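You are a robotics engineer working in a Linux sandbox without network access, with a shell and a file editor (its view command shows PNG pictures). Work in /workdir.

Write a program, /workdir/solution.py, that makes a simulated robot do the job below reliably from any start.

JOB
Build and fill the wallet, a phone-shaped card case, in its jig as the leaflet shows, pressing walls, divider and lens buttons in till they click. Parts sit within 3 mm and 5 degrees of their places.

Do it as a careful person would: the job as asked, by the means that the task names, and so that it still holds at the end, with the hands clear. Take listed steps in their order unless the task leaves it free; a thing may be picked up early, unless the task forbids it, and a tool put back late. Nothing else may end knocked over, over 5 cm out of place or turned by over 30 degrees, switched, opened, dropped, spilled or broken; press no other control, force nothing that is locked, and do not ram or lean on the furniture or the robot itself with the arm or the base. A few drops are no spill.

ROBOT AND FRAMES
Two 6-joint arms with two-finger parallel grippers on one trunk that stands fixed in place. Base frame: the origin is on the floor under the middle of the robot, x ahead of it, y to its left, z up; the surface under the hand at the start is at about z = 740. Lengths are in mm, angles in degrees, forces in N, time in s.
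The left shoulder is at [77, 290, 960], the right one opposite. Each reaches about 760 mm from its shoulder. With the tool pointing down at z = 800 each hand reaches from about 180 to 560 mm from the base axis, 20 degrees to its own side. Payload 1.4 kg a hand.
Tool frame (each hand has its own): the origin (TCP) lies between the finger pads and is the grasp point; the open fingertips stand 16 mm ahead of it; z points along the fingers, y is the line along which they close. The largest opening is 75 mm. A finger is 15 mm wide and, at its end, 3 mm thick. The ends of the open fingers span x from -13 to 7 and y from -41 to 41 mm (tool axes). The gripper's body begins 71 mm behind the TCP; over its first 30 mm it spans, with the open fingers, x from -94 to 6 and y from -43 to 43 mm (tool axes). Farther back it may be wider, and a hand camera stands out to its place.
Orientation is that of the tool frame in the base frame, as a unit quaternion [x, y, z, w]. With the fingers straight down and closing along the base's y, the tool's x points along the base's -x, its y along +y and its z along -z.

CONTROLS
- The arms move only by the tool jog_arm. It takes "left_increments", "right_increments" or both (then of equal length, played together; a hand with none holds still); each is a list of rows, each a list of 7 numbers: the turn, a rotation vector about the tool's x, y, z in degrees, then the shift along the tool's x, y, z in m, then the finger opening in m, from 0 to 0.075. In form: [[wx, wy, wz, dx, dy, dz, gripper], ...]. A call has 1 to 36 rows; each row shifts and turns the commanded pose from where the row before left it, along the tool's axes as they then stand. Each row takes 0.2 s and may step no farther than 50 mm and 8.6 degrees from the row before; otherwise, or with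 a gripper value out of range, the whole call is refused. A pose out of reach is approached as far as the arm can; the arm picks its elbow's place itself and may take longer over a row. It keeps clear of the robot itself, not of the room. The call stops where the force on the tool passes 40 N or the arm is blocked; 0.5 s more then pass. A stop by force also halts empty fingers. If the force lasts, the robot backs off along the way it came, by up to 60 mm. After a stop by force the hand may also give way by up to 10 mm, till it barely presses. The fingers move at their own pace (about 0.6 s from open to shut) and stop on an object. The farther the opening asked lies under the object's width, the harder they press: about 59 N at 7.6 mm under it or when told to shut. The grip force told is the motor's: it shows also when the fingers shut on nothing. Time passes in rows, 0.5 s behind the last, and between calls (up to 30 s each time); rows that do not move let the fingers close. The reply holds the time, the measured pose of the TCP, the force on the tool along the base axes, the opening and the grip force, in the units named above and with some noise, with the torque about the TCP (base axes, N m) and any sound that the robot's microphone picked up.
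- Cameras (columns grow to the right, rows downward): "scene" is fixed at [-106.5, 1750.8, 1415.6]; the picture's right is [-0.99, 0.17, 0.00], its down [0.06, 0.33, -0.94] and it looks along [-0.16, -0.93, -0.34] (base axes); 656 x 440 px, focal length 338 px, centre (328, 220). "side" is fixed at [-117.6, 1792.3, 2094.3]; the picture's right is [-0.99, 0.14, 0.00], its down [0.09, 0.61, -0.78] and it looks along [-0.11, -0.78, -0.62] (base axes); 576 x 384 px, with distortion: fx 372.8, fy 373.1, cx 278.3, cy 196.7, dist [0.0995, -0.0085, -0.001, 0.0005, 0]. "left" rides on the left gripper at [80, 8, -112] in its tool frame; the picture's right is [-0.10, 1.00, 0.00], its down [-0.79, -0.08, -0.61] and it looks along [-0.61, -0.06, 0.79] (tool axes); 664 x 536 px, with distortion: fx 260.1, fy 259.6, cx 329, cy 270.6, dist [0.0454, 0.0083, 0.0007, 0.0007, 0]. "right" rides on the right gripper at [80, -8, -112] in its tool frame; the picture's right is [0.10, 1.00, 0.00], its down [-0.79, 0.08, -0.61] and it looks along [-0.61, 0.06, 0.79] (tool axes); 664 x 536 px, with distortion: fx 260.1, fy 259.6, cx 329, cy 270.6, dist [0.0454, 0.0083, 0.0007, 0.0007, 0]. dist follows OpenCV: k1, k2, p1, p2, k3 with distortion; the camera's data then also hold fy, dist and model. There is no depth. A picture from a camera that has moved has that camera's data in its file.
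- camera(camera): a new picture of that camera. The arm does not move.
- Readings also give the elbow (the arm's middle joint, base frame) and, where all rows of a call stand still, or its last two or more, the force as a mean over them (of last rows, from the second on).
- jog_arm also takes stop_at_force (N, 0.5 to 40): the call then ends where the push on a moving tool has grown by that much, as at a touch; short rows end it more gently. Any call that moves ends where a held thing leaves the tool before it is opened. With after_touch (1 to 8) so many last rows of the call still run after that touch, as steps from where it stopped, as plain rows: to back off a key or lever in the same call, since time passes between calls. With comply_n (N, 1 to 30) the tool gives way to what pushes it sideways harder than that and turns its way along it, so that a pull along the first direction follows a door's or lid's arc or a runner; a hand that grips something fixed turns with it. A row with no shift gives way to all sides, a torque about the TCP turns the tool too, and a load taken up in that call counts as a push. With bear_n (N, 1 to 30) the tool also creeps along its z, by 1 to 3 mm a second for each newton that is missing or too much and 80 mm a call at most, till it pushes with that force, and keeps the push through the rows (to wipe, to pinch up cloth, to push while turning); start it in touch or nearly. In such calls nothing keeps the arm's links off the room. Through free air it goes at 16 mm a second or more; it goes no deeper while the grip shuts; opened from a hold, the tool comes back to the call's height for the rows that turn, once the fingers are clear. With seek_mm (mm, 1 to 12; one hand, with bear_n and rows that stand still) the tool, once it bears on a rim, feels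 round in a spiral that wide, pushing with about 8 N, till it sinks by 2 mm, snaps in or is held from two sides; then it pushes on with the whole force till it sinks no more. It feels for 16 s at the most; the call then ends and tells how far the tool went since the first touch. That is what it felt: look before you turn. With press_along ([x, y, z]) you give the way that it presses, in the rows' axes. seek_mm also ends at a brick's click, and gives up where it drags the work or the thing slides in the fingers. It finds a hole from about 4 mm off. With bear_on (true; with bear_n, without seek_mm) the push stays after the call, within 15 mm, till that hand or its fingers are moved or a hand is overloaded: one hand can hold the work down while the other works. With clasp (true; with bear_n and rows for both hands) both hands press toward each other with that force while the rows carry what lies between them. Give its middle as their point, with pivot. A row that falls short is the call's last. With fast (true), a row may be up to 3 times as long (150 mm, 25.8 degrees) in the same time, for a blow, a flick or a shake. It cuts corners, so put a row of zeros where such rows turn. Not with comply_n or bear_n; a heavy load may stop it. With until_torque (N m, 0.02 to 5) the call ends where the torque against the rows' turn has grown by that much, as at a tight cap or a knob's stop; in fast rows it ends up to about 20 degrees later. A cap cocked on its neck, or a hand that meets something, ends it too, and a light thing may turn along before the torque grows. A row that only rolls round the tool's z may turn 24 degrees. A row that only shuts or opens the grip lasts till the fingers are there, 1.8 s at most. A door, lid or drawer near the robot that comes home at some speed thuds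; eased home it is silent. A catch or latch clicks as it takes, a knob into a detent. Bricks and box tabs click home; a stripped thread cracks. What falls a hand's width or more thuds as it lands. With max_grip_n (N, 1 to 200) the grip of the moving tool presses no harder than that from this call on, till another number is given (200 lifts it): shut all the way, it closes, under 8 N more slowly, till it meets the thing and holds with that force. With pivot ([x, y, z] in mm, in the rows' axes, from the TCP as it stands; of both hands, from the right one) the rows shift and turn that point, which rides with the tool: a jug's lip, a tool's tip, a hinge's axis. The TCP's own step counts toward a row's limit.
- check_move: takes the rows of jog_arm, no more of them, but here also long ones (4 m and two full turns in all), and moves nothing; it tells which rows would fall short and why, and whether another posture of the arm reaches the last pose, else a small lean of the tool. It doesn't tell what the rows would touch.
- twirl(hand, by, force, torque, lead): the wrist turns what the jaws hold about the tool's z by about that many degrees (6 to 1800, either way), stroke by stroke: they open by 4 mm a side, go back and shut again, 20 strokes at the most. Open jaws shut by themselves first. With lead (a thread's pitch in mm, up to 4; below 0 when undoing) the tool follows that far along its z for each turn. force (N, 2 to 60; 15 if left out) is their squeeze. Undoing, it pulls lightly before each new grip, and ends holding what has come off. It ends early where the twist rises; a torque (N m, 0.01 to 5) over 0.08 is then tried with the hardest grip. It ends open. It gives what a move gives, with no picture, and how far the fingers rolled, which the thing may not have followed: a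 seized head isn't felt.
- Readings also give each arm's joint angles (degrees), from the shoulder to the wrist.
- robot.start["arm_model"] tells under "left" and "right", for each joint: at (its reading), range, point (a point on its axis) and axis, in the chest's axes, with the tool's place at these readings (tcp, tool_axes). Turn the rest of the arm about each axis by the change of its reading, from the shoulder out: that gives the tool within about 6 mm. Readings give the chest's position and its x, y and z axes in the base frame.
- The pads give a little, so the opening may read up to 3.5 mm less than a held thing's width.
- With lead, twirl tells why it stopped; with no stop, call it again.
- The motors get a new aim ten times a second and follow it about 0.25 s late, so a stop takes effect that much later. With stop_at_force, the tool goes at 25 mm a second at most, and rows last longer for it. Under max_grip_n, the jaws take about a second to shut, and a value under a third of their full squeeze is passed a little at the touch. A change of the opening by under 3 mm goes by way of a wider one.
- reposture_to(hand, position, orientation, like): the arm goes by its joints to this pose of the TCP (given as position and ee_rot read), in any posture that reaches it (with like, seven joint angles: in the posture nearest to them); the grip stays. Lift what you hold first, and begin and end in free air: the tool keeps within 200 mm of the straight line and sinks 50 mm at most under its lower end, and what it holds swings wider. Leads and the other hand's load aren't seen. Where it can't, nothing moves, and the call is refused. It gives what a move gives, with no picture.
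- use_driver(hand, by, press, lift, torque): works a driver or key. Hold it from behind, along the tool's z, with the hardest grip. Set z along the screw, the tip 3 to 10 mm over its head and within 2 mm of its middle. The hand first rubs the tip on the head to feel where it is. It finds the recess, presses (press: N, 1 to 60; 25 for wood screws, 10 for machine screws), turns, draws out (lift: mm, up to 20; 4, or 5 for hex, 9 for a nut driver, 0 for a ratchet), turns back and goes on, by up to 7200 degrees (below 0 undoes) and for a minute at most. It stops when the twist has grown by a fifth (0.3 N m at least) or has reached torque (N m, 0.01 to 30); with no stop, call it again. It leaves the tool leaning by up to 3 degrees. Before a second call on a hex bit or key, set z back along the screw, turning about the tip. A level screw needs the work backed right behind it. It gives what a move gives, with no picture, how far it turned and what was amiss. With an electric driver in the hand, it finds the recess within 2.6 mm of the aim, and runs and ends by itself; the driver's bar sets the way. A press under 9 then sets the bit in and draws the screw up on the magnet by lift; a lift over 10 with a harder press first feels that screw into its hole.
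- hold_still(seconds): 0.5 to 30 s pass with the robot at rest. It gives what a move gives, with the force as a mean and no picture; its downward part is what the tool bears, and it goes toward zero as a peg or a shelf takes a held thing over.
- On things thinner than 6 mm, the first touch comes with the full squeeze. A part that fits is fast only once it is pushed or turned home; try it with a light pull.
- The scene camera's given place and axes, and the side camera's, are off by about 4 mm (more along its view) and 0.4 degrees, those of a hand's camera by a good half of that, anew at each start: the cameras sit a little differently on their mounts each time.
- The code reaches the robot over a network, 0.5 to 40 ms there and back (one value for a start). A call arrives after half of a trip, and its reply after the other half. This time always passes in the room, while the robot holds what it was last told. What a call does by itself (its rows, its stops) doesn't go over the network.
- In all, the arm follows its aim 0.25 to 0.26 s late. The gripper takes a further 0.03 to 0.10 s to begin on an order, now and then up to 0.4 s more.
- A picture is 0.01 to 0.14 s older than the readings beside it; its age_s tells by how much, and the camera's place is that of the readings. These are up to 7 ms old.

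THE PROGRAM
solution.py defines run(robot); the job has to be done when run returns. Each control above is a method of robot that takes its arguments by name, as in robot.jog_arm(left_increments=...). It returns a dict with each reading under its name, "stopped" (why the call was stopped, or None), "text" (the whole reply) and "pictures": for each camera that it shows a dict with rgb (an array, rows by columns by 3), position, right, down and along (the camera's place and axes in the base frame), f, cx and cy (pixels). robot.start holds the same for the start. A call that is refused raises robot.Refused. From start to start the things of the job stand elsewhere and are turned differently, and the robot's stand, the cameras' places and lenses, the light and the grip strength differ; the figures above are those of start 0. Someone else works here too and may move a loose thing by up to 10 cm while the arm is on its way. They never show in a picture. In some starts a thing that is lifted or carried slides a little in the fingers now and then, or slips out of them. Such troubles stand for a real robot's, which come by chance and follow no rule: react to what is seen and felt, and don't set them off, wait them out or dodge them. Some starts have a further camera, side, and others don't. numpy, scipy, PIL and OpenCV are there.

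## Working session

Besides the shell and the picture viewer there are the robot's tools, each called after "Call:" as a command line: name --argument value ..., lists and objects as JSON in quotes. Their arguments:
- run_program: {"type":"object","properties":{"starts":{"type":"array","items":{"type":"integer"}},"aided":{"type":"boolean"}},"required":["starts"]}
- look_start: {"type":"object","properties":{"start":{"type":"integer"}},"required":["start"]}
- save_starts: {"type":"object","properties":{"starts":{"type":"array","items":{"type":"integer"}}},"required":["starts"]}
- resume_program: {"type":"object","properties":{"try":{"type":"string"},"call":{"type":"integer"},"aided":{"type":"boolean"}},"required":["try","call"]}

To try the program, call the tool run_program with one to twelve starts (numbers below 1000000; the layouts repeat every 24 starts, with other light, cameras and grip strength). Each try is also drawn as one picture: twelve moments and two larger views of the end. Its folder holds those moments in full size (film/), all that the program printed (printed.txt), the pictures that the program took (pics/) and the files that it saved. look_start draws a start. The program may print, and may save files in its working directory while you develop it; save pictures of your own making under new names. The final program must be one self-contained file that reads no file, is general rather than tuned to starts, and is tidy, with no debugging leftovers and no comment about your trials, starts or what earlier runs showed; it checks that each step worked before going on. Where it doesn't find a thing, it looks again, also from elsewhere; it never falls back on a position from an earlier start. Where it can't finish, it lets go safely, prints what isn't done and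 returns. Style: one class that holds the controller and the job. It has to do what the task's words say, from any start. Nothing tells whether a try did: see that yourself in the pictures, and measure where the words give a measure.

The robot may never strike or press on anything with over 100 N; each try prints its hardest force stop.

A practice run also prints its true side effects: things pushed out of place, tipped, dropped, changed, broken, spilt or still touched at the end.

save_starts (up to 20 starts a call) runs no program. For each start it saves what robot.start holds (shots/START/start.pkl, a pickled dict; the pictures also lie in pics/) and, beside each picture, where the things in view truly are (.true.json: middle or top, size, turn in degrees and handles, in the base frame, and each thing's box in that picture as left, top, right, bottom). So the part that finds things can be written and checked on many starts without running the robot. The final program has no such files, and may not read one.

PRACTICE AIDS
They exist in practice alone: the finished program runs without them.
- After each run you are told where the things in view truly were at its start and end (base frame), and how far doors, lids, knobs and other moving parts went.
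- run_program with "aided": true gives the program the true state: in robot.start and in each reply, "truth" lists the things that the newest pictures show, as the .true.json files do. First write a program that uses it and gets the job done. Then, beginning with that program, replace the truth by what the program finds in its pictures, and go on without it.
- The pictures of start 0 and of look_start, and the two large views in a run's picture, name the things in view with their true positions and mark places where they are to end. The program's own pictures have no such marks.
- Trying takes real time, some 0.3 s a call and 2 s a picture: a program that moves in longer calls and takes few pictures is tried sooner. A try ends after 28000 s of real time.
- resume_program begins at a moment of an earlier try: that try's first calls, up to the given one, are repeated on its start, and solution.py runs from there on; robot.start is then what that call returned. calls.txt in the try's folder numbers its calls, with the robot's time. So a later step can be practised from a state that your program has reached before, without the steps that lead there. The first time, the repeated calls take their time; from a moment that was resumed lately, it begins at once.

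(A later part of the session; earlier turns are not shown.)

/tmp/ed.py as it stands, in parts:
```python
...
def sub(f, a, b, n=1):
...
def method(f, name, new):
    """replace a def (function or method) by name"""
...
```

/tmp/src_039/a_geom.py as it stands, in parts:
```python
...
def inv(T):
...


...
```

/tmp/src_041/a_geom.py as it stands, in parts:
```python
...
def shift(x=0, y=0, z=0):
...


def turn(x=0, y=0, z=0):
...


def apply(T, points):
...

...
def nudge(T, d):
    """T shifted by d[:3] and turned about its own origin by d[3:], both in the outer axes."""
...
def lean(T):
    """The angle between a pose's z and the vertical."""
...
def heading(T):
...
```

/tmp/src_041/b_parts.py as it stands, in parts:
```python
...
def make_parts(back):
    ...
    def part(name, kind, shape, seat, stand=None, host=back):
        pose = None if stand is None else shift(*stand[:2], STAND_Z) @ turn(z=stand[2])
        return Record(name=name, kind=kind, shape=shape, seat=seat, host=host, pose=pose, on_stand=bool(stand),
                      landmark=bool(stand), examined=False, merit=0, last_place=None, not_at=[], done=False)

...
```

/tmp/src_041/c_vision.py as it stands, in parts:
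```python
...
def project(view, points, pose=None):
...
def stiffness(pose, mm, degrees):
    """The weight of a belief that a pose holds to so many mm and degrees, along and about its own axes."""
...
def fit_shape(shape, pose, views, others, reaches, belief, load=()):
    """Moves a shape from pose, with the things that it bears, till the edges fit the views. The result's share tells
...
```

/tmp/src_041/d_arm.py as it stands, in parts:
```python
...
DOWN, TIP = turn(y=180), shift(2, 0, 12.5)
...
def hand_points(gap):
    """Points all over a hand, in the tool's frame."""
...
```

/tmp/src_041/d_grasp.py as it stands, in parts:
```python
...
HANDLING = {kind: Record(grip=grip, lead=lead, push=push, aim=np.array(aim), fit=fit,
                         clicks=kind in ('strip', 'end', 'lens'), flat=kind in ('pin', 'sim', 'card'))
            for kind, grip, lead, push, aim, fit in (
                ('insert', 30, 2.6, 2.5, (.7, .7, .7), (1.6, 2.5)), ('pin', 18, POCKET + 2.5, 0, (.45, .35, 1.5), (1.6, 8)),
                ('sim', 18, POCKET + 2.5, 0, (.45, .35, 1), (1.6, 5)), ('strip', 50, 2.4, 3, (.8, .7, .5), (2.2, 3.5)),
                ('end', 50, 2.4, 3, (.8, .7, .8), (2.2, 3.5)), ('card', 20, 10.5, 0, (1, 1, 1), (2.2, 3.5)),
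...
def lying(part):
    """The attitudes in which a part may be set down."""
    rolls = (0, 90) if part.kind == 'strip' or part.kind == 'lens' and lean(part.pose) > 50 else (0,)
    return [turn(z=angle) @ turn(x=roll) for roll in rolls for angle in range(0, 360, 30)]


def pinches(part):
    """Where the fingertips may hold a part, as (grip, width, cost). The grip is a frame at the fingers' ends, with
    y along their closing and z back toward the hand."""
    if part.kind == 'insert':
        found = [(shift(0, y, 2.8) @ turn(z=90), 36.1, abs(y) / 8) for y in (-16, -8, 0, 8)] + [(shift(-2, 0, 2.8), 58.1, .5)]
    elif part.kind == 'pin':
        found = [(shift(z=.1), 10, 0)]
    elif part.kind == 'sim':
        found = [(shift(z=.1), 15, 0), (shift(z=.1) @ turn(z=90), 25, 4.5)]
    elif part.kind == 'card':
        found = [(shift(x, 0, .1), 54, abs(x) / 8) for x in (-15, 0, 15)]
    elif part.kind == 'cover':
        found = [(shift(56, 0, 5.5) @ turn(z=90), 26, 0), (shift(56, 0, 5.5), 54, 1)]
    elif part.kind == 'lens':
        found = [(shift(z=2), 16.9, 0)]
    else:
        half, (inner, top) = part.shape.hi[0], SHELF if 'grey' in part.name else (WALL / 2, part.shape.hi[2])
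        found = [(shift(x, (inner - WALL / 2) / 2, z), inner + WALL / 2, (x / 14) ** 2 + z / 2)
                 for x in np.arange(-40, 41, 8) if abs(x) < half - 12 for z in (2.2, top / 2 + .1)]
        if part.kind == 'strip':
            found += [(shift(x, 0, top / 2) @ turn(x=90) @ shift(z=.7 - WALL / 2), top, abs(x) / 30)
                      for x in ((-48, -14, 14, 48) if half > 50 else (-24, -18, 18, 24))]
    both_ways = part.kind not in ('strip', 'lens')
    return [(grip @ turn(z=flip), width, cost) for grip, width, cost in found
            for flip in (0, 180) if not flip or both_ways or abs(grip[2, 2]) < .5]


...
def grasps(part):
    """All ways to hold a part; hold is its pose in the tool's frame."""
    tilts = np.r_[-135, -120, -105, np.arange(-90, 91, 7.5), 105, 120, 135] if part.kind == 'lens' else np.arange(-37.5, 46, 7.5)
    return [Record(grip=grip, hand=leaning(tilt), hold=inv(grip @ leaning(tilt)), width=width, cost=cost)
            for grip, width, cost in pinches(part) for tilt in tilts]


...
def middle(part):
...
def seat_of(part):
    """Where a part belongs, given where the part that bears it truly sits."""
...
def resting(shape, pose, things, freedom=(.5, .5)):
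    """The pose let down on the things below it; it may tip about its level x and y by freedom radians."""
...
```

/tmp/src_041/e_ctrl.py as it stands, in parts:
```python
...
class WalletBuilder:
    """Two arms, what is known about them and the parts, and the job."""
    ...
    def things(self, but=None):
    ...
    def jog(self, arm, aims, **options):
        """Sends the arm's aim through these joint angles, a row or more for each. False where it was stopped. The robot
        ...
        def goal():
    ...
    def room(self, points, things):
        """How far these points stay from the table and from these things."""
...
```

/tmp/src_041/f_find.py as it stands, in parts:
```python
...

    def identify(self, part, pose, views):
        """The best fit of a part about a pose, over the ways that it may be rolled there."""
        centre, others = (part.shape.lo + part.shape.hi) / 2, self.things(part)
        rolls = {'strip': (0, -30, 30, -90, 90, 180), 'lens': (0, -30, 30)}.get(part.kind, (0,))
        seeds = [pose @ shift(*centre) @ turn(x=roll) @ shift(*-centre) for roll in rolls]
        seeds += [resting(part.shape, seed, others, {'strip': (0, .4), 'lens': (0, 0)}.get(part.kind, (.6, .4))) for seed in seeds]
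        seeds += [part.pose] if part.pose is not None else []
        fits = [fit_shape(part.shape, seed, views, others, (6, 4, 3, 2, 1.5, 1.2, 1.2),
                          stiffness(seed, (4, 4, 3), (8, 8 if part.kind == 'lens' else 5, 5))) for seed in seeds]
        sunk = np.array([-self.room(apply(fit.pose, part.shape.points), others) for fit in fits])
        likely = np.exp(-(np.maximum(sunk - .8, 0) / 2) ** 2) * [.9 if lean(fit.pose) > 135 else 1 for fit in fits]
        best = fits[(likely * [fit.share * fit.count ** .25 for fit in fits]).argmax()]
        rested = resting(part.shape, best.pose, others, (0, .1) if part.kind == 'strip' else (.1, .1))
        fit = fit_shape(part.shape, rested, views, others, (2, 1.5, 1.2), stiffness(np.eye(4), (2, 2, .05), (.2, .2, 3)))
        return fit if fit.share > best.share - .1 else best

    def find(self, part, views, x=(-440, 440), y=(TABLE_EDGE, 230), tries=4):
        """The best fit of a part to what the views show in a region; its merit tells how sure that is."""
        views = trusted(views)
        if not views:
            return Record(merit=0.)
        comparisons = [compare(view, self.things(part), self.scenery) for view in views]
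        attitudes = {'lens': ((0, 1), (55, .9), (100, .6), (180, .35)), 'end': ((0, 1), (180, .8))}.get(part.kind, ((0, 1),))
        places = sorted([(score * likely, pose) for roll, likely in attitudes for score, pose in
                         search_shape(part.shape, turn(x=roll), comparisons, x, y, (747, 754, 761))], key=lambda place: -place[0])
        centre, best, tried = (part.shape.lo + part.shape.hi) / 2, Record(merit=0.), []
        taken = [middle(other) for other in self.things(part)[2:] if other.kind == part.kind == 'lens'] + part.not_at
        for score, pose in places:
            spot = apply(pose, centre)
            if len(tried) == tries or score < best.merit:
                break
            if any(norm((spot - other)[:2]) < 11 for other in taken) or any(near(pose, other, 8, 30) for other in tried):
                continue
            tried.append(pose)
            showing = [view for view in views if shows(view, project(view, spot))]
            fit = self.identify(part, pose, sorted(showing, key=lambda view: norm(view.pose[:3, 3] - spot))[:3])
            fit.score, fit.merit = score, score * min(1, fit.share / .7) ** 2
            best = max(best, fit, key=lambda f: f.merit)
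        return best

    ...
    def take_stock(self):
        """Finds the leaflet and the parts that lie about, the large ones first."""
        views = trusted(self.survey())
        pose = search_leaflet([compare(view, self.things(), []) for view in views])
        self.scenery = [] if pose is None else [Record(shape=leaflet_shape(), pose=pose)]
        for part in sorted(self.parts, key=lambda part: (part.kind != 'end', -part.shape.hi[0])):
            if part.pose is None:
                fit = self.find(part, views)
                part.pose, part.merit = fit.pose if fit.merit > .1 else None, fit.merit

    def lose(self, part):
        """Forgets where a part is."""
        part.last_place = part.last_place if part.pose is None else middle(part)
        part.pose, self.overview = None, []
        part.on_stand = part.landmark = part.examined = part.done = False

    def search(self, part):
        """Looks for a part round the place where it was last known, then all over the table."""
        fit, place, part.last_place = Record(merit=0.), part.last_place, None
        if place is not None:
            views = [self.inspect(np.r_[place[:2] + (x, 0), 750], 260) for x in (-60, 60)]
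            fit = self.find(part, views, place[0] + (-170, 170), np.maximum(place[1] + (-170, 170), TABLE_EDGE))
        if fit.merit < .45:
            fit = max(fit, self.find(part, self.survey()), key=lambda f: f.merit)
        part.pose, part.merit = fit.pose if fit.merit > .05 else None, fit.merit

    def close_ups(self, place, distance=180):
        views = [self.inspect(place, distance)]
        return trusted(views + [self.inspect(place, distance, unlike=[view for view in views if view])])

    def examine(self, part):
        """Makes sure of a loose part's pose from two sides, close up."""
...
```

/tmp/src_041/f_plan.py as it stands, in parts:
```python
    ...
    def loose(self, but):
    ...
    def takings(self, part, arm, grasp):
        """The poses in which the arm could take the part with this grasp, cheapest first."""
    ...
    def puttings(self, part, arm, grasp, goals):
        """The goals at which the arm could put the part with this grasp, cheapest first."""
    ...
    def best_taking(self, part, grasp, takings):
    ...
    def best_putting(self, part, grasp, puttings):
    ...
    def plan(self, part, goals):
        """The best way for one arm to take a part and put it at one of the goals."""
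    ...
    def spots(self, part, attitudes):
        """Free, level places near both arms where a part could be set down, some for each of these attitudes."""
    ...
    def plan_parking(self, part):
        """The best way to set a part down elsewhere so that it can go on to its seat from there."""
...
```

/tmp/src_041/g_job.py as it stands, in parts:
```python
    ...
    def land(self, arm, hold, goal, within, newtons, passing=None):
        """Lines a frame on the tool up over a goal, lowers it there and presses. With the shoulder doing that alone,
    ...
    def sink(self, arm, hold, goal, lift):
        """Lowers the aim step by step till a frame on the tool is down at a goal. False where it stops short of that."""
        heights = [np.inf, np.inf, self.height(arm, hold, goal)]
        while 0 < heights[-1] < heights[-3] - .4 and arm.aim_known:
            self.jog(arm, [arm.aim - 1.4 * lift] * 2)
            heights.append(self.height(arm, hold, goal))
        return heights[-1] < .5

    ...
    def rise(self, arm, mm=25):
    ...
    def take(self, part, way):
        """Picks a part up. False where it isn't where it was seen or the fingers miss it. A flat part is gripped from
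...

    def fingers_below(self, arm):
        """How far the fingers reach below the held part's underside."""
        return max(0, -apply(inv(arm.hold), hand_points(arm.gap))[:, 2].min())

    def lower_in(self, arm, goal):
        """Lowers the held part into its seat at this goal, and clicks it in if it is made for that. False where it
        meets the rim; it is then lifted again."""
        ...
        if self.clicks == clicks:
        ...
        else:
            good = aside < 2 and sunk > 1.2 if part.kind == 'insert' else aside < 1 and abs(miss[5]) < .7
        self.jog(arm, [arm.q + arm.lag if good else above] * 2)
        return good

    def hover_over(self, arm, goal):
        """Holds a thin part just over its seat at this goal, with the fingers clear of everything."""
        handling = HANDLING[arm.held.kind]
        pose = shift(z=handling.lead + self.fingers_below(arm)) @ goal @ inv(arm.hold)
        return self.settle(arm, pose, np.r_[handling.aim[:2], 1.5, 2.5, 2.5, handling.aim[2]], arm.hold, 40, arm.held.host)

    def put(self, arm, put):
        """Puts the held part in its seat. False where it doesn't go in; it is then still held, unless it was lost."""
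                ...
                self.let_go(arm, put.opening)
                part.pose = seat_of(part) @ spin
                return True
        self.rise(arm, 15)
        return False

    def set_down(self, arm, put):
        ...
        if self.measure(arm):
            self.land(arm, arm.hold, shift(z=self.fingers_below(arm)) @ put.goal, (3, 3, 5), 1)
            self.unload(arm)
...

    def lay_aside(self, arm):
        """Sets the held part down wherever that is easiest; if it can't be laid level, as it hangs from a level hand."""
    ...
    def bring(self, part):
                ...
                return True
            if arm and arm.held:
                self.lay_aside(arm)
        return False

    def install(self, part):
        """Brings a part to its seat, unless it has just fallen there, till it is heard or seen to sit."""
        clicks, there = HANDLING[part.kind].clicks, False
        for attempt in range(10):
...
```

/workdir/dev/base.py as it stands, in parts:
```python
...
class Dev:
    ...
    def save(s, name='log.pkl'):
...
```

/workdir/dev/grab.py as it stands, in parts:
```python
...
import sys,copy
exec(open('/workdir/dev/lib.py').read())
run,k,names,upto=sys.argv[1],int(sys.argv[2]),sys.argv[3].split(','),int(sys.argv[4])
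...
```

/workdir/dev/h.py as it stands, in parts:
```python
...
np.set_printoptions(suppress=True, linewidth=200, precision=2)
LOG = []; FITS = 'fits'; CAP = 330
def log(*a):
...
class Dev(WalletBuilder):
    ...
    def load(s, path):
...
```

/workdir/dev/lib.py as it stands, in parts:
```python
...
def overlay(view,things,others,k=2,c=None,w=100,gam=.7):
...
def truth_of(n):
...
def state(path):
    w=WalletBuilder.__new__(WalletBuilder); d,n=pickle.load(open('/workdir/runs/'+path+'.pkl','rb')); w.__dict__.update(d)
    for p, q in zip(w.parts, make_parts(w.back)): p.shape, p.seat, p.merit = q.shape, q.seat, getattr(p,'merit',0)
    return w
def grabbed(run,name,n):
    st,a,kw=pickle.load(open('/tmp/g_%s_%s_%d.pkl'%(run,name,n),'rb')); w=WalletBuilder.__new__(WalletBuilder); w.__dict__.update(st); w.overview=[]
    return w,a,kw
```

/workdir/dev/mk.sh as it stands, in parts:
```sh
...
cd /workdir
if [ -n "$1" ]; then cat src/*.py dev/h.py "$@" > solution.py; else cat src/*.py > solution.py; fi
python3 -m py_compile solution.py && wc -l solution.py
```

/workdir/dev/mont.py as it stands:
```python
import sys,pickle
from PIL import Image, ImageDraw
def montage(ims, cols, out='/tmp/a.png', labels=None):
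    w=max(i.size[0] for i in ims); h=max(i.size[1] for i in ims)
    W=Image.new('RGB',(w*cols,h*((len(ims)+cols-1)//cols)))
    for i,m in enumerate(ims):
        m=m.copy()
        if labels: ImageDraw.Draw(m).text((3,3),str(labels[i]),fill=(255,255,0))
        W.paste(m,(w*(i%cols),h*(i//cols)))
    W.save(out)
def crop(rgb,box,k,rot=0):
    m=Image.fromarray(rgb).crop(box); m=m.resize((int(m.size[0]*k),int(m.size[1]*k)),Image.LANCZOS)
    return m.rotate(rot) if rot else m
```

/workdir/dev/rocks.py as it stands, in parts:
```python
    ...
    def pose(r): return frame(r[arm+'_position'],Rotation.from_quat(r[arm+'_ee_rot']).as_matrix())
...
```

View /tmp/a.png

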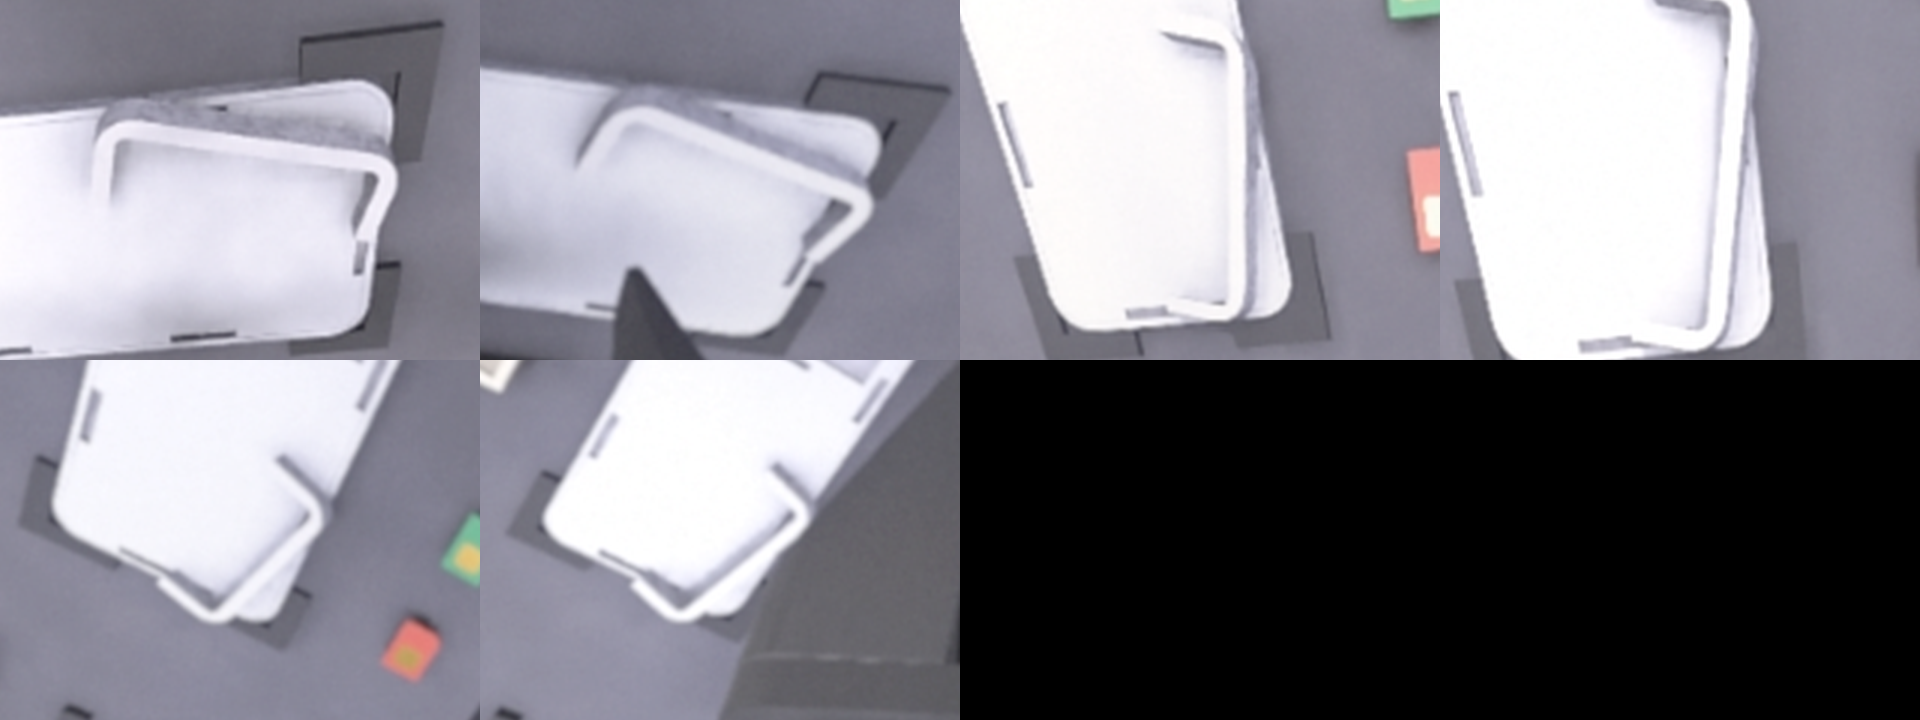

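```bash
cd /workdir; cat > /tmp/t.py <<'E'
exec(open('/workdir/dev/lib.py').read())
d,V=pickle.load(open('/tmp/s9.pkl','rb')); w=WalletBuilder.__new__(WalletBuilder); w.__dict__.update(d)
p=w.parts[8]; old=w.identify; c=(p.shape.lo+p.shape.hi)/2
def ident(part,pose,views):
    f=old(part,pose,views); print('  seed',apply(pose,c).round(1),round(heading(pose@turn(x=180*(lean(pose)>90)))),round(lean(pose)),'->',apply(f.pose,c).round(1),round(lean(f.pose)),round(f.share,2),round(f.count)); return f
w.identify=ident
vs=[v for i,v in V]
for name,views in (('survey',vs[2:]),('close',vs[:2]),('all',vs)):
    f=w.find(p,views,*([] if name!='close' else [(-120,30),(-90,50)])); print(name,f.merit,f.score,f.share)
for yaw in (-14,166):
    seed=resting(p.shape,shift(-45,-22,758)@turn(z=yaw)@shift(*-c),w.things(p)); print('true',yaw); f=ident(p,seed,vs[:3]); f=ident(p,seed,vs[2:5])
E
python3 /tmp/t.py
```

```text
  seed [-42.5 -19.5 747. ] 0 0 -> [-44.5 -18.7 757.5] 7 0.29 74
  seed [-38. -21. 761.] 5 0 -> [-39.  -19.9 757.5] 6 0.18 45
  seed [-41. -18. 747.] -180 180 -> [-44.5 -19.  758.5] 180 0.34 102
  seed [-33.5 -18.  754. ] 10 0 -> [-38.3 -18.1 757.5] 6 0.17 45
survey 0.08007778830835631 0.3353322744369507 0.34207111052840083
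  seed [-40.5 -16.5 747. ] 5 0 -> [-43.7 -17.8 757.5] 7 0.3 71
  seed [-39. -24. 761.] 5 0 -> [-42.8 -23.1 757.9] 4 0.18 40
  seed [-63.    4.5 747. ] -87 0 -> [-62.9   4.1 759. ] 14 0.21 49
  seed [-40.5 -16.5 747. ] -175 180 -> [-43.9 -17.1 758.5] 180 0.27 78
close 0.0446715920451377 0.24703696370124817 0.29766843548123434
  seed [-41. -18. 747.] 0 0 -> [-44.1 -18.6 757.5] 7 0.31 103
  seed [-38. -21. 761.] 0 0 -> [-44.  -18.9 757.6] 5 0.3 100
  seed [-41. -18. 747.] -180 180 -> [-44.6 -19.1 758.5] 180 0.29 114
  seed [-38. -21. 761.] -180 180 -> [-39.6 -21.5 760.1] 178 0.2 69
all 0.0730859688731575 0.38223886489868164 0.30608892982846303
true -14
  seed [-45.  -22.  757.5] -14 6 -> [-45.6 -22.  757.5] 7 0.85 279
  seed [-45.  -22.  757.5] -14 6 -> [-45.7 -22.  757.5] 6 0.91 94
true 166
  seed [-45.  -22.  757.4] 166 8 -> [-44.3 -16.7 757.5] 6 0.26 94
  seed [-45.  -22.  757.4] 166 8 -> [-44.7 -18.1 757.5] 6 0.26 30
```

```bash
cd /workdir; python3 - <<'E'
exec(open('/workdir/dev/ed.py').read())
method('src/f_find.py','identify','''    def identify(self, part, pose, views):
        """The best fit of a part about a pose, over the ways that it may be rolled or turned there."""
        centre, others = shift(*(part.shape.lo + part.shape.hi) / 2), self.things(part)
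        freedom = {'strip': (0, .4), 'lens': (0, 0)}.get(part.kind, (.6, .4))

        def fitted(seed):
            fit = fit_shape(part.shape, seed, views, others, (6, 4, 3, 2, 1.5, 1.2, 1.2),
                            stiffness(seed, (4, 4, 3), (8, 8 if part.kind == 'lens' else 5, 5)))
            sunk = max(0, -.8 - self.room(apply(fit.pose, part.shape.points), others))
            fit.worth = fit.share * fit.count ** .25 * np.exp(-(sunk / 2) ** 2) * (.9 if lean(fit.pose) > 135 else 1)
            return fit

        rolls = {'strip': (0, -30, 30, -90, 90, 180), 'lens': (0, -30, 30)}.get(part.kind, (0,))
        seeds = [pose @ centre @ turn(x=roll) @ inv(centre) for roll in rolls]
        seeds += [resting(part.shape, seed, others, freedom) for seed in seeds] + [part.pose] * (part.pose is not None)
        best = max(map(fitted, seeds), key=lambda fit: fit.worth)
        if best.share < .55 and part.kind != 'lens':
            seeds = [nudge(best.pose @ centre, np.r_[aside * pose[:2, 1], 0, 0, 0, angle]) @ inv(centre)
                     for aside, angle in itertools.product((-4, 0, 4), (-20, -10, 0, 10, 20))]
            best = max([best] + [fitted(resting(part.shape, seed, others, freedom)) for seed in seeds], key=lambda fit: fit.worth)
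        rested = resting(part.shape, best.pose, others, (0, .1) if part.kind == 'strip' else (.1, .1))
        fit = fit_shape(part.shape, rested, views, others, (2, 1.5, 1.2), stiffness(np.eye(4), (2, 2, .05), (.2, .2, 3)))
        return fit if fit.share > best.share - .1 else best
''')
sub('src/f_find.py','''        """Finds the leaflet and the parts that lie about, the large ones first."""''','''        """Finds the leaflet and the parts that lie about, the large ones first; doubtful ones from close up."""''')
sub('src/f_find.py','''                part.pose, part.merit = fit.pose if fit.merit > .1 else None, fit.merit

    def lose''','''                part.pose, part.merit = fit.pose if fit.merit > .05 else None, fit.merit
        for part in self.parts:
            if part.merit < (.05 if part.kind == 'lens' else .4):
                self.examine(part)

    def lose''')
sub('src/g_job.py','''            self.land(arm, arm.hold, shift(z=self.fingers_below(arm)) @ put.goal, (3, 3, 5), 1)''','''            self.land(arm, arm.hold, put.goal, (3, 3, 5), 1)''')
sub('src/g_job.py','''    def fingers_below(self, arm):
        """How far the fingers reach below the held part's underside."""
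        return max(0, -apply(inv(arm.hold), hand_points(arm.gap))[:, 2].min())

''','')
sub('src/g_job.py','''        handling = HANDLING[arm.held.kind]
        pose = shift(z=handling.lead + self.fingers_below(arm)) @ goal @ inv(arm.hold)
''','''        handling, fingers = HANDLING[arm.held.kind], apply(inv(arm.hold), hand_points(arm.gap))
        pose = shift(z=handling.lead - min(0, fingers[:, 2].min())) @ goal @ inv(arm.hold)
''')
E
cat > /tmp/t.py <<'E'
exec(open('/workdir/dev/lib.py').read())
d,V=pickle.load(open('/tmp/s9.pkl','rb')); w=WalletBuilder.__new__(WalletBuilder); w.__dict__.update(d)
p=w.parts[8]; c=(p.shape.lo+p.shape.hi)/2
vs=[v for i,v in V]
for name,views in (('survey',vs[2:]),('close',vs[:2])):
    t=time.time(); f=w.find(p,views,*([] if name!='close' else [(-120,30),(-90,50)])); print(name,f.merit,f.score,f.share,lean(f.pose),apply(f.pose,c),time.time()-t)
w=state('041_start23/k12'); p=w.parts[12]
p.pose=shift(85,-67,756)@turn(x=180)
sp=w.spots(p,lying(p)); way=w.plan(p,sp); print(len(sp),way.cost)
for g in grasps(p):
    tk=[len(w.takings(p,a,g)) for a in w.arms]
    if sum(tk):
        a=w.arms[np.argmax(tk)]; t=w.takings(p,a,g); pu=w.puttings(p,a,g,sp); print(lean(g.hand@DOWN),tk,w.best_taking(p,g,t).cost,len(pu),w.best_putting(p,g,pu).cost, apply(t[0][1],hand_points(25))[:,2].min())
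E
python3 /tmp/t.py
```

```text
survey 0.422555148601532 0.422555148601532 0.8424335003703293 6.518089408489456 [-45.7  -21.99 757.45] 10.926387310028076
close 0.24703696370124817 0.24703696370124817 0.8342529600575125 6.490590723073577 [-45.47 -21.97 757.47] 2.5199694633483887
48 inf
134.99999999999997 [4, 4] inf 4 inf 743.8176623509137
135.00000000000003 [4, 4] inf 4 6.012251026572556 743.6055303165577
```

```bash
cd /workdir; python3 - <<'E'
exec(open('/workdir/dev/ed.py').read())
sub('src/f_find.py','score * min(1, fit.share / .7) ** 2','score * min(1.2, fit.share / .7) ** 2')
sub('src/f_find.py','or score < best.merit:','or 1.2 * score < best.merit:')
sub('src/f_find.py',"            if part.merit < (.05 if part.kind == 'lens' else .4):","            if not part.done and part.merit < (.05 if part.kind == 'lens' else .4):")
sub('src/d_grasp.py',"        found = [(shift(z=2), 16.9, 0)]","        found = [(shift(z=5) @ turn(x=180) if lean(part.pose) > 135 else shift(z=2), 16.9, 0)]")
sub('src/d_grasp.py',"np.r_[-135, -120, -105, np.arange(-90, 91, 7.5), 105, 120, 135] if","np.r_[-120, -105, np.arange(-90, 91, 7.5), 105, 120] if")
sub('src/g_job.py','''False where it
        meets the rim; it is then lifted again."""''','''False where it
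        meets the rim, None where it meets something far higher; it is then lifted again."""''')
sub('src/g_job.py','''        self.jog(arm, [arm.q + arm.lag if good else above] * 2)
        return good
''','''        self.jog(arm, [arm.q + arm.lag if good else above] * 2)
        return good if sunk > -8 else None
''')
sub('src/g_job.py','''                part.pose = seat_of(part) @ spin
                return True
        self.rise(arm, 15)''','''                part.pose = seat_of(part) @ spin
                return True
            if good is None:
                break
        self.rise(arm, 15)''')
sub('src/g_job.py','''            if arm and arm.held:
                self.lay_aside(arm)
        return False
''','''            if arm and arm.held:
                self.lay_aside(arm)
                for other in self.loose(part):
                    self.lose(other)
                self.take_stock()
        return False
''')
E
cat > /tmp/t.py <<'E'
exec(open('/workdir/dev/lib.py').read())
w=state('041_start23/k12'); p=w.parts[12]
p.pose=shift(85,-67,756)@turn(x=180)
t=time.time(); way=w.plan_parking(p); print(way.cost,time.time()-t, way.cost<1e9 and (lean(way.take.pose@DOWN),lean(way.put.goal),way.put.goal[:3,3]))
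E
python3 /tmp/t.py; python3 dev/tr.py 041_start23 divider 200-235; grep -E ">> find.*divider" runs/041_start23/live.txt | cut -c1-120; cat dev/det.py
```

```text
inf 3.593796968460083 False
200:(-107 151 744 y177 t0); 219:(-107 146 742 y177 t90); 232:(-108 145 742 y169 t90); 233:(-107 146 742 y180 t90); 234:(-108 145 762 y173 t90)
>> find 36 divider 8 0.89/0.95 lean 2 [-107.  151.  744.] ([526.0, 162.0, 744.0], 177.0, 0)
>> find 213 divider 2 0.84/0.72 lean 174 [-107.  151.  744.] ([526.0, 162.0, 744.0], 177.0, 0)
>> find 225 divider 2 0.92/0.86 lean 92 [-107.  146.  742.] ([521.0, 162.0, 742.0], 177.0, 90)
import sys
exec(open('/workdir/dev/lib.py').read())
KEY={4:'div',5:'long',6:'long',7:'grey',8:'white',12:'lens',13:'lens'}
for n in eval(sys.argv[1]):
    t0=time.time(); w,D=survey_of(n); V=[v for v in D['views'] if v.trust>.5]
    L=search_leaflet([compare(v,w.things(),[]) for v in V]); w.scenery=[Record(shape=leaflet_shape(),pose=L)]
    out=[]; ims=[]; res=[]
    for i in (7,8,5,6,4,12,13):
        p=w.parts[i]; f=w.find(p,V,tries=6 if i>11 else 3)
        if f.merit>0:
            p.pose=f.pose; c=middle(p); t=min(D['loose'],key=lambda t:norm(t['at']-c))
            out.append('%s %.2f/%.2f %s%.0f %d/%d|'%(KEY[i][0],f.score,f.share,'' if KEY[i] in t['name'] else 'WRONG',norm(t['at']-c),lean(p.pose),t['tilt'])+(str(c.round()) if norm(t['at']-c)>8 else ''))
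        else: out.append('none|')
    pickle.dump(([p.pose for p in w.parts],L),open('/tmp/det%d.pkl'%n,'wb'))
    print(n,L[:2,3].round(),*out,'%.0fs'%(time.time()-t0),flush=True)
```

```bash
cd /workdir; cp src/*.py /tmp/cur/ && cp /tmp/src_041/*.py src/ && timeout 300 python3 dev/grab.py 041_start23 4 find 214 2>&1 | tail -1; cp /tmp/cur/*.py src/; cat > /tmp/t.py <<'E'
exec(open('/workdir/dev/lib.py').read())
_f=fit_shape
def fit_shape(shape,seed,views,others,*a):
    f=_f(shape,seed,views,others,*a)
    if f.share>.55: print('  ',round(lean(f.pose)),apply(f.pose,(0,0,1.8)).round(1),round(f.share,2),round(f.count),round(-w.room(apply(f.pose, shape.points), others),1))
    return f
w,a,kw=grabbed('041_start23','find',213); f=w.find(*a,**kw); print(f.share,lean(f.pose))
w=state('041_start23/k12'); p=w.parts[12]
p.pose=shift(85,-67,756)@turn(x=180)
sp=w.spots(p,lying(p))
for g in grasps(p):
    tk=[len(w.takings(p,a,g)) for a in w.arms]
    if sum(tk):
        a=w.arms[np.argmax(tk)]; t=w.takings(p,a,g); pu=w.puttings(p,a,g,sp)
        if pu: print(lean(g.hand@DOWN),tk,w.best_taking(p,g,t).cost,len(pu),w.best_putting(p,g,pu).cost, apply(t[0][1],hand_points(25))[:,2].min())
E
python3 /tmp/t.py
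```

```text
find 213; end 214 
   6 [-107.1  150.5  742.1] 0.95 166 2.5
   3 [-107.5  151.1  741.8] 0.93 141 2.8
   8 [-107.1  150.4  741.9] 0.94 146 2.6
   173 [-107.1  150.8  744.4] 0.81 167 0.9
   7 [-107.1  150.5  741.9] 0.95 166 2.7
   3 [-107.5  151.1  741.7] 0.93 142 2.9
   8 [-107.1  150.4  741.8] 0.94 148 2.7
   173 [-107.3  150.7  744.2] 0.82 167 1.2
   7 [-107.1  150.5  741.9] 0.94 165 2.7
   174 [-107.3  150.8  744.4] 0.72 141 0.0
0.7235568543982226 173.72277443144603
52.499999999999986 [3, 4] inf 4 17.069241399979276 734.7947936719751
44.99999999999998 [4, 4] inf 4 inf 750.7878679656441
37.499999999999986 [4, 4] 5.729718174802317 4 inf 751.0
37.50000000000002 [4, 4] 4.580642413361224 4 inf 751.0
45.000000000000014 [4, 4] 6.055757809003401 4 inf 751.0
52.500000000000014 [4, 4] inf 4 inf 747.4491774650369
```

```bash
cd /workdir; cat > /tmp/t.py <<'E'
exec(open('/workdir/dev/lib.py').read())
w,a,kw=grabbed('041_start23','find',213); p=a[0]
ims=[overlay(v,[],[],k=4,c=project(v,middle(p)),w=60,gam=1.3) for v in a[1]]
print([v.pose[:3,3] for v in a[1]],[v.trust for v in a[1]])
w,a,kw=grabbed('038_start2','find',466); p=a[0]
ims+=[overlay(v,[],[],k=4,c=project(v,np.array((-107.,-193,745))),w=60,gam=1.3) for v in a[1]]
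o=Image.new('RGB',(1920,360)); [o.paste(i,(480*k,0)) for k,i in enumerate(ims)]; o.save('/tmp/a.png')
for n in range(24):
    print(n,[(t['name'][:4],t['tilt'],t['centre'][2]) for t in truth_of(n) if 'strip' in t['name']],end='; ')
E
python3 /tmp/t.py
```

```text
[array([-147.64,  176.73,  917.48]), array([-58.87, 144.11, 915.39])] [np.float64(0.801118055088455), np.float64(0.8380730977867656)]
0 [('long', 12, 754.0), ('long', 4, 757.0), ('divi', 5, 754.0)]; 1 [('long', 0, 759.0), ('long', 86, 754.0), ('divi', 0, 753.0)]; 2 [('long', 2, 758.0), ('long', 11, 750.0), ('divi', 99, 749.0)]; 3 [('long', 8, 751.0), ('long', 8, 751.0), ('divi', 0, 753.0)]; 4 [('long', 4, 753.0), ('long', 7, 750.0)]; 5 [('long', 7, 750.0), ('long', 5, 757.0), ('divi', 0, 744.0)]; 6 [('long', 99, 754.0), ('long', 8, 751.0), ('divi', 0, 753.0)]; 7 [('long', 3, 756.0), ('long', 4, 753.0), ('divi', 0, 753.0)]; 8 [('long', 0, 745.0), ('long', 1, 755.0), ('divi', 17, 750.0)]; 9 [('long', 8, 751.0), ('long', 7, 750.0), ('divi', 10, 757.0)]; 10 [('long', 8, 751.0), ('long', 5, 752.0), ('divi', 0, 753.0)]; 11 [('long', 90, 751.0), ('long', 90, 751.0), ('divi', 0, 744.0)]; 12 [('long', 4, 753.0), ('long', 5, 752.0), ('divi', 90, 751.0)]; 13 [('long', 90, 742.0), ('long', 0, 759.0), ('divi', 0, 755.0)]; 14 [('long', 0, 754.0), ('long', 3, 756.0), ('divi', 0, 758.0)]; 15 [('long', 0, 754.0), ('long', 5, 757.0), ('divi', 0, 758.0)]; 16 [('long', 0, 745.0), ('long', 97, 748.0), ('divi', 0, 753.0)]; 17 [('long', 0, 745.0), ('long', 0, 759.0), ('divi', 0, 753.0)]; 18 [('long', 0, 745.0), ('long', 2, 758.0), ('divi', 0, 753.0)]; 19 [('long', 100, 753.0), ('long', 0, 754.0), ('divi', 0, 744.0)]; 20 [('long', 90, 755.0), ('long', 90, 751.0), ('divi', 0, 744.0)]; 21 [('long', 0, 745.0), ('long', 0, 745.0), ('divi',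 90, 751.0)]; 22 [('long', 8, 751.0), ('long', 6, 757.0), ('divi', 0, 753.0)]; 23 [('long', 4, 757.0), ('long', 4, 757.0), ('divi', 0, 744.0)]; 
```

View /tmp/a.png

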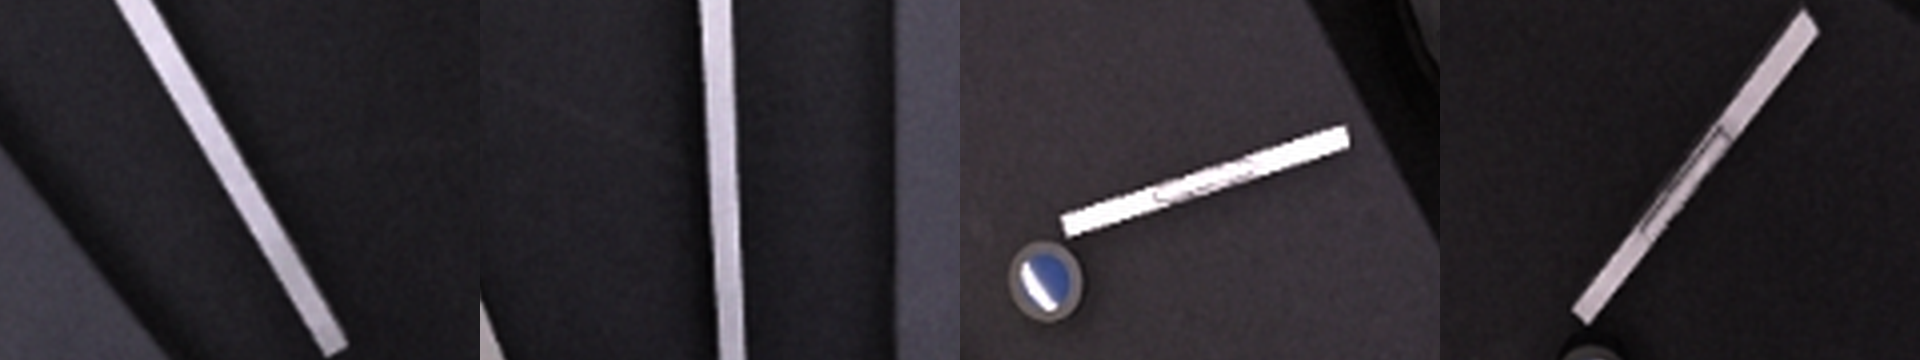

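```bash
cd /workdir; python3 - <<'E'
exec(open('/workdir/dev/ed.py').read())
sub('src/f_find.py','''over the ways that it may be rolled or turned there."""''','''over the ways that it may be rolled or turned there. One that was
        upset may stand on its head; taken for upright, it would seem sunk into the ground."""''')
sub('src/f_find.py','''            sunk = max(0, -.8 - self.room(apply(fit.pose, part.shape.points), others))
''','''            sunk = part.upset * max(0, -.8 - self.room(apply(fit.pose, part.shape.points), others))
''')
sub('src/f_find.py',"'strip': (0, -30, 30, -90, 90, 180),","'strip': (0, -30, 30, -90, 90) + (180,) * part.upset,")
sub('src/f_find.py',"        part.pose, self.overview = None, []\n","        part.pose, part.upset, self.overview = None, True, []\n")
sub('src/b_parts.py',"examined=False, merit=0,","examined=False, upset=False, merit=0,")
sub('src/g_job.py',"""                for other in self.loose(part):
                    self.lose(other)
                self.take_stock()""","""                for other in self.loose(part):
                    other.pose, other.examined = None, False
                part.upset, self.overview = True, []
                self.take_stock()""")
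sub('src/d_grasp.py','''    """The attitudes in which a part may be set down."""
    rolls = (0, 90) if part.kind == 'strip' or part.kind == 'lens' and lean(part.pose) > 50 else (0,)
''','''    """The attitudes in which a part may be set down. A lens that is turned far enough off its head falls on its side."""
    rolls = (0, 90) if part.kind == 'strip' else (0,)
    if part.kind == 'lens' and lean(part.pose) > 50:
        rolls = (105,) if lean(part.pose) > 135 else (0, 90)
''')
sub('dev/lib.py',"p.shape, p.seat, p.merit = q.shape, q.seat, getattr(p,'merit',0)","p.shape, p.seat, p.merit, p.upset = q.shape, q.seat, getattr(p,'merit',0), getattr(p,'upset',False)")
sub('dev/lib.py',"w.overview=[]\n","w.overview=[]\n    for p in w.parts: p.upset=getattr(p,'upset',False)\n")
E
cat > /tmp/t.py <<'E'
exec(open('/workdir/dev/lib.py').read())
w,a,kw=grabbed('041_start23','find',213); f=w.find(*a,**kw); print(f.share,lean(f.pose),apply(f.pose,(0,0,1.8)))
w,a,kw=grabbed('038_start2','find',466); a[0].upset=True; f=w.find(*a,**kw); print(f.share,lean(f.pose))
w=state('041_start23/k12'); p=w.parts[12]
p.pose=shift(85,-67,756)@turn(x=180)
t=time.time(); way=w.plan_parking(p); print(way.cost,time.time()-t, way.cost<1e9 and (lean(way.take.pose@DOWN),lean(way.put.goal),way.put.goal[:3,3]))
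E
python3 /tmp/t.py; (python3 dev/det.py "[0,1,4,6,7]" & python3 dev/det.py "[8,11,12,15,23]"; wait) 2>&1 | cut -c1-230
```

```text
0.9467571973411328 6.489885271087718 [-107.1   150.49  742.08]
0.7434941735426212 175.84564635088518
69.9824427842655 27.30494260787964 (np.float64(45.00000000000003), np.float64(105.00000000000001), array([ 55.28, -80.26, 758.77]))
8 [-51. 193.] g 0.94/0.82 0 4/5| w 0.85/0.67 1 8/6| l 0.92/0.83 3 31/0| l 0.83/0.79 1 12/1| d 0.79/0.90 2 17/17| l 0.73/0.62 1 0/0| l 0.38/0.77 129 129/63|[249. -65. 746.] 76s
0 [-54. 205.] g 0.92/0.74 0 4/2| w 0.81/0.84 1 29/30| l 0.67/0.79 1 4/4| l 0.66/0.83 1 13/12| d 0.84/0.95 1 16/5| l 0.70/0.63 1 0/0| l 0.73/0.61 1 0/0| 77s
11 [-99. 199.] g 0.95/0.64 1 10/11| w 0.77/0.62 1 8/8| l 0.99/0.81 1 98/90| l 0.99/0.85 1 75/90| d 0.89/0.85 1 15/0| l 0.93/0.77 1 0/0| l 0.37/0.75 7 123/59| 79s
1 [-45. 211.] g 0.95/0.71 1 10/10| w 0.83/0.82 1 16/16| l 0.92/0.78 0 91/86| l 0.40/0.70 5 2/0| d 0.77/0.82 1 8/0| l 0.78/0.78 1 0/0| l 0.71/0.72 1 6/0| 82s
12 [  9. 211.] g 0.90/0.76 0 4/4| w 0.77/0.77 1 6/6| l 0.87/0.87 1 3/4| l 0.79/0.90 0 4/5| d 0.96/0.76 1 92/90| l 0.84/0.86 0 0/0| l 0.84/0.74 2 10/0| 77s
4 [-54. 214.] g 0.91/0.72 1 8/13| w 0.86/0.68 1 11/11| l 0.87/0.79 0 6/7| l 0.81/0.72 2 17/4| d 0.29/0.87 0 3/0| l 0.88/0.71 1 0/0| l 0.77/0.65 3 52/0| 79s
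15 [-66. 181.] g 0.90/0.70 0 11/11| w 0.83/0.69 0 6/6| l 0.90/0.93 3 27/0| l 0.83/0.72 0 5/5| d 0.50/0.76 1 2/0| l 0.74/0.79 0 2/0| l 0.79/0.66 1 23/27| 82s
6 [ 33. 187.] g 0.96/0.67 1 8/0| w 0.68/0.72 1 20/20| l 0.89/0.73 1 8/8| l 0.93/0.70 0 92/99| d 0.90/0.92 1 7/0| l 0.96/0.88 1 0/0| l 0.66/0.64 1 7/0| 86s
23 [-93. 199.] g 0.92/0.76 1 3/3| w 0.84/0.82 0 6/6| l 0.91/0.84 1 5/4| l 0.69/0.78 0 4/4| d 0.90/0.94 0 1/0| l 0.55/0.69 1 0/0| l 0.50/0.67 0 89/92| 80s
7 [-21. 175.] g 0.78/0.72 0 11/11| w 0.90/0.74 0 6/6| l 0.91/0.68 1 7/4| l 0.84/0.69 0 3/3| d 1.00/0.89 1 1/0| l 0.99/0.71 1 0/0| l 0.90/0.66 1 0/0| 82s
```

```bash
cd /workdir; python3 - <<'E'
exec(open('/workdir/dev/ed.py').read())
sub('src/f_find.py','''        return fit if fit.share > best.share - .1 else best
''','''        if fit.share > best.share - .1 or 0 < (rested @ centre - best.pose @ centre)[2, 3] < 3.5:
            best.pose = fit.pose
        return best
''')
sub('dev/h.py','CAP = 330','CAP = 600')
E
cat > /tmp/t.py <<'E'
exec(open('/workdir/dev/lib.py').read())
w,a,kw=grabbed('041_start23','find',213); f=w.find(*a,**kw); print(f.share,lean(f.pose),apply(f.pose,(0,0,1.8)))
E
python3 /tmp/t.py; dev/mk.sh dev/full.py /tmp/cfg.py; rm -rf /tmp/src_042; cp -r src /tmp/src_042
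```

```text
0.9467571973411328 6.268751743902031 [-107.21  150.71  744.3 ]
2226 solution.py
```

Call:
run_program --starts '[109,110]'

```text
start 109: the program ran to its end; ended at 1968 s after 963 calls; force stops 0; side effects: none; picture: runs/042_start109/film.png
truly, at the start (base frame, mm): sim pocket insert middle [459.0, 55.0, 759.0], turned 0.0 degrees; red sim card middle [287.0, 110.0, 756.0], turned -90.0 degrees; green sim card middle [287.0, 55.0, 756.0], turned -90.0 degrees; orange eject pin middle [287.0, -3.0, 757.0], turned -90.0 degrees; yellow travel card middle [283.0, -195.0, 756.0], turned -90.0 degrees; purple travel card middle [363.0, -195.0, 756.0], turned -90.0 degrees; blue wallet cover middle [455.0, -148.0, 761.0], turned -90.0 degrees; long wall strip middle [525.0, 278.0, 742.0], turned -79.0 degrees; long wall strip middle [402.0, 109.0, 759.0], turned -109.0 degrees; white end wall middle [240.0, 393.0, 744.0], turned 119.0 degrees; grey end wall middle [414.0, 282.0, 756.0], turned 1.0 degrees; divider strip middle [359.0, 2.0, 755.0], turned 140.0 degrees; black lens button middle [211.0, 135.0, 745.0], turned 94.0 degrees; black lens button middle [185.0, 66.0, 745.0], turned -106.0 degrees; slotted wallet back middle [375.0, 55.0, 751.0], turned -90.0 degrees; wallet parts board middle [375.0, 55.0, 748.0], turned -90.0 degrees
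truly, at the end (base frame, mm): sim pocket insert middle [375.0, 1.0, 754.0], turned -90.0 degrees; purple travel card middle [375.0, 72.0, 755.0], turned -90.0 degrees; blue wallet cover middle [375.0, 55.0, 765.0], turned -90.0 degrees; long wall strip middle [409.0, 55.0, 756.0], turned 90.0 degrees; long wall strip middle [341.0, 55.0, 756.0], turned 90.0 degrees; white end wall middle [375.0, -12.0, 756.0], turned -90.0 degrees; grey end wall middle [375.0, 122.0, 756.0], turned -90.0 degrees; black lens button middle [387.0, -1.0, 771.0], turned 4.0 degrees; black lens button middle [185.0, 66.0, 745.0], turned -106.0 degrees; slotted wallet back middle [375.0, 55.0, 751.0], turned -90.0 degrees; wallet parts board middle [375.0, 55.0, 748.0], turned -90.0 degrees
Not done: near lens
calls 963 real 2109 s in calls 1662 s

start 110: the program ran to its end; ended at 1554 s after 790 calls; force stops 0; side effects: none; picture: runs/042_start110/film.png
truly, at the start (base frame, mm): sim pocket insert middle [459.0, 55.0, 759.0], turned 0.0 degrees; red sim card middle [287.0, 110.0, 756.0], turned -90.0 degrees; green sim card middle [287.0, 55.0, 756.0], turned -90.0 degrees; orange eject pin middle [287.0, -3.0, 757.0], turned -90.0 degrees; yellow travel card middle [283.0, -195.0, 756.0], turned -90.0 degrees; purple travel card middle [363.0, -195.0, 756.0], turned -90.0 degrees; blue wallet cover middle [455.0, -148.0, 761.0], turned -90.0 degrees; long wall strip middle [496.0, 210.0, 754.0], turned -94.0 degrees; long wall strip middle [345.0, 156.0, 756.0], turned 58.0 degrees; white end wall middle [392.0, 6.0, 757.0], turned -148.0 degrees; grey end wall middle [260.0, 215.0, 753.0], turned 39.0 degrees; divider strip middle [383.0,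 293.0, 758.0], turned -15.0 degrees; black lens button middle [320.0, -69.0, 754.0], turned 71.0 degrees; black lens button middle [197.0, 118.0, 745.0], turned 61.0 degrees; slotted wallet back middle [375.0, 55.0, 751.0], turned -90.0 degrees; wallet parts board middle [375.0, 55.0, 748.0], turned -90.0 degrees
truly, at the end (base frame, mm): sim pocket insert middle [374.0, 1.0, 754.0], turned -90.0 degrees; purple travel card middle [375.0, 73.0, 755.0], turned -90.0 degrees; blue wallet cover middle [374.0, 55.0, 765.0], turned -90.0 degrees; long wall strip middle [340.0, 55.0, 756.0], turned 90.0 degrees; long wall strip middle [409.0, 55.0, 756.0], turned -90.0 degrees; white end wall middle [375.0, -12.0, 756.0], turned -90.0 degrees; grey end wall middle [375.0, 122.0, 756.0], turned -90.0 degrees; black lens button middle [386.0, -1.0, 771.0], turned -124.0 degrees; black lens button middle [362.0, -1.0, 771.0], turned -134.0 degrees; slotted wallet back middle [375.0, 55.0, 751.0], turned -90.0 degrees; wallet parts board middle [375.0, 55.0, 748.0], turned -90.0 degrees
The wallet is built and filled.
calls 790 real 1398 s in calls 1207 s
```

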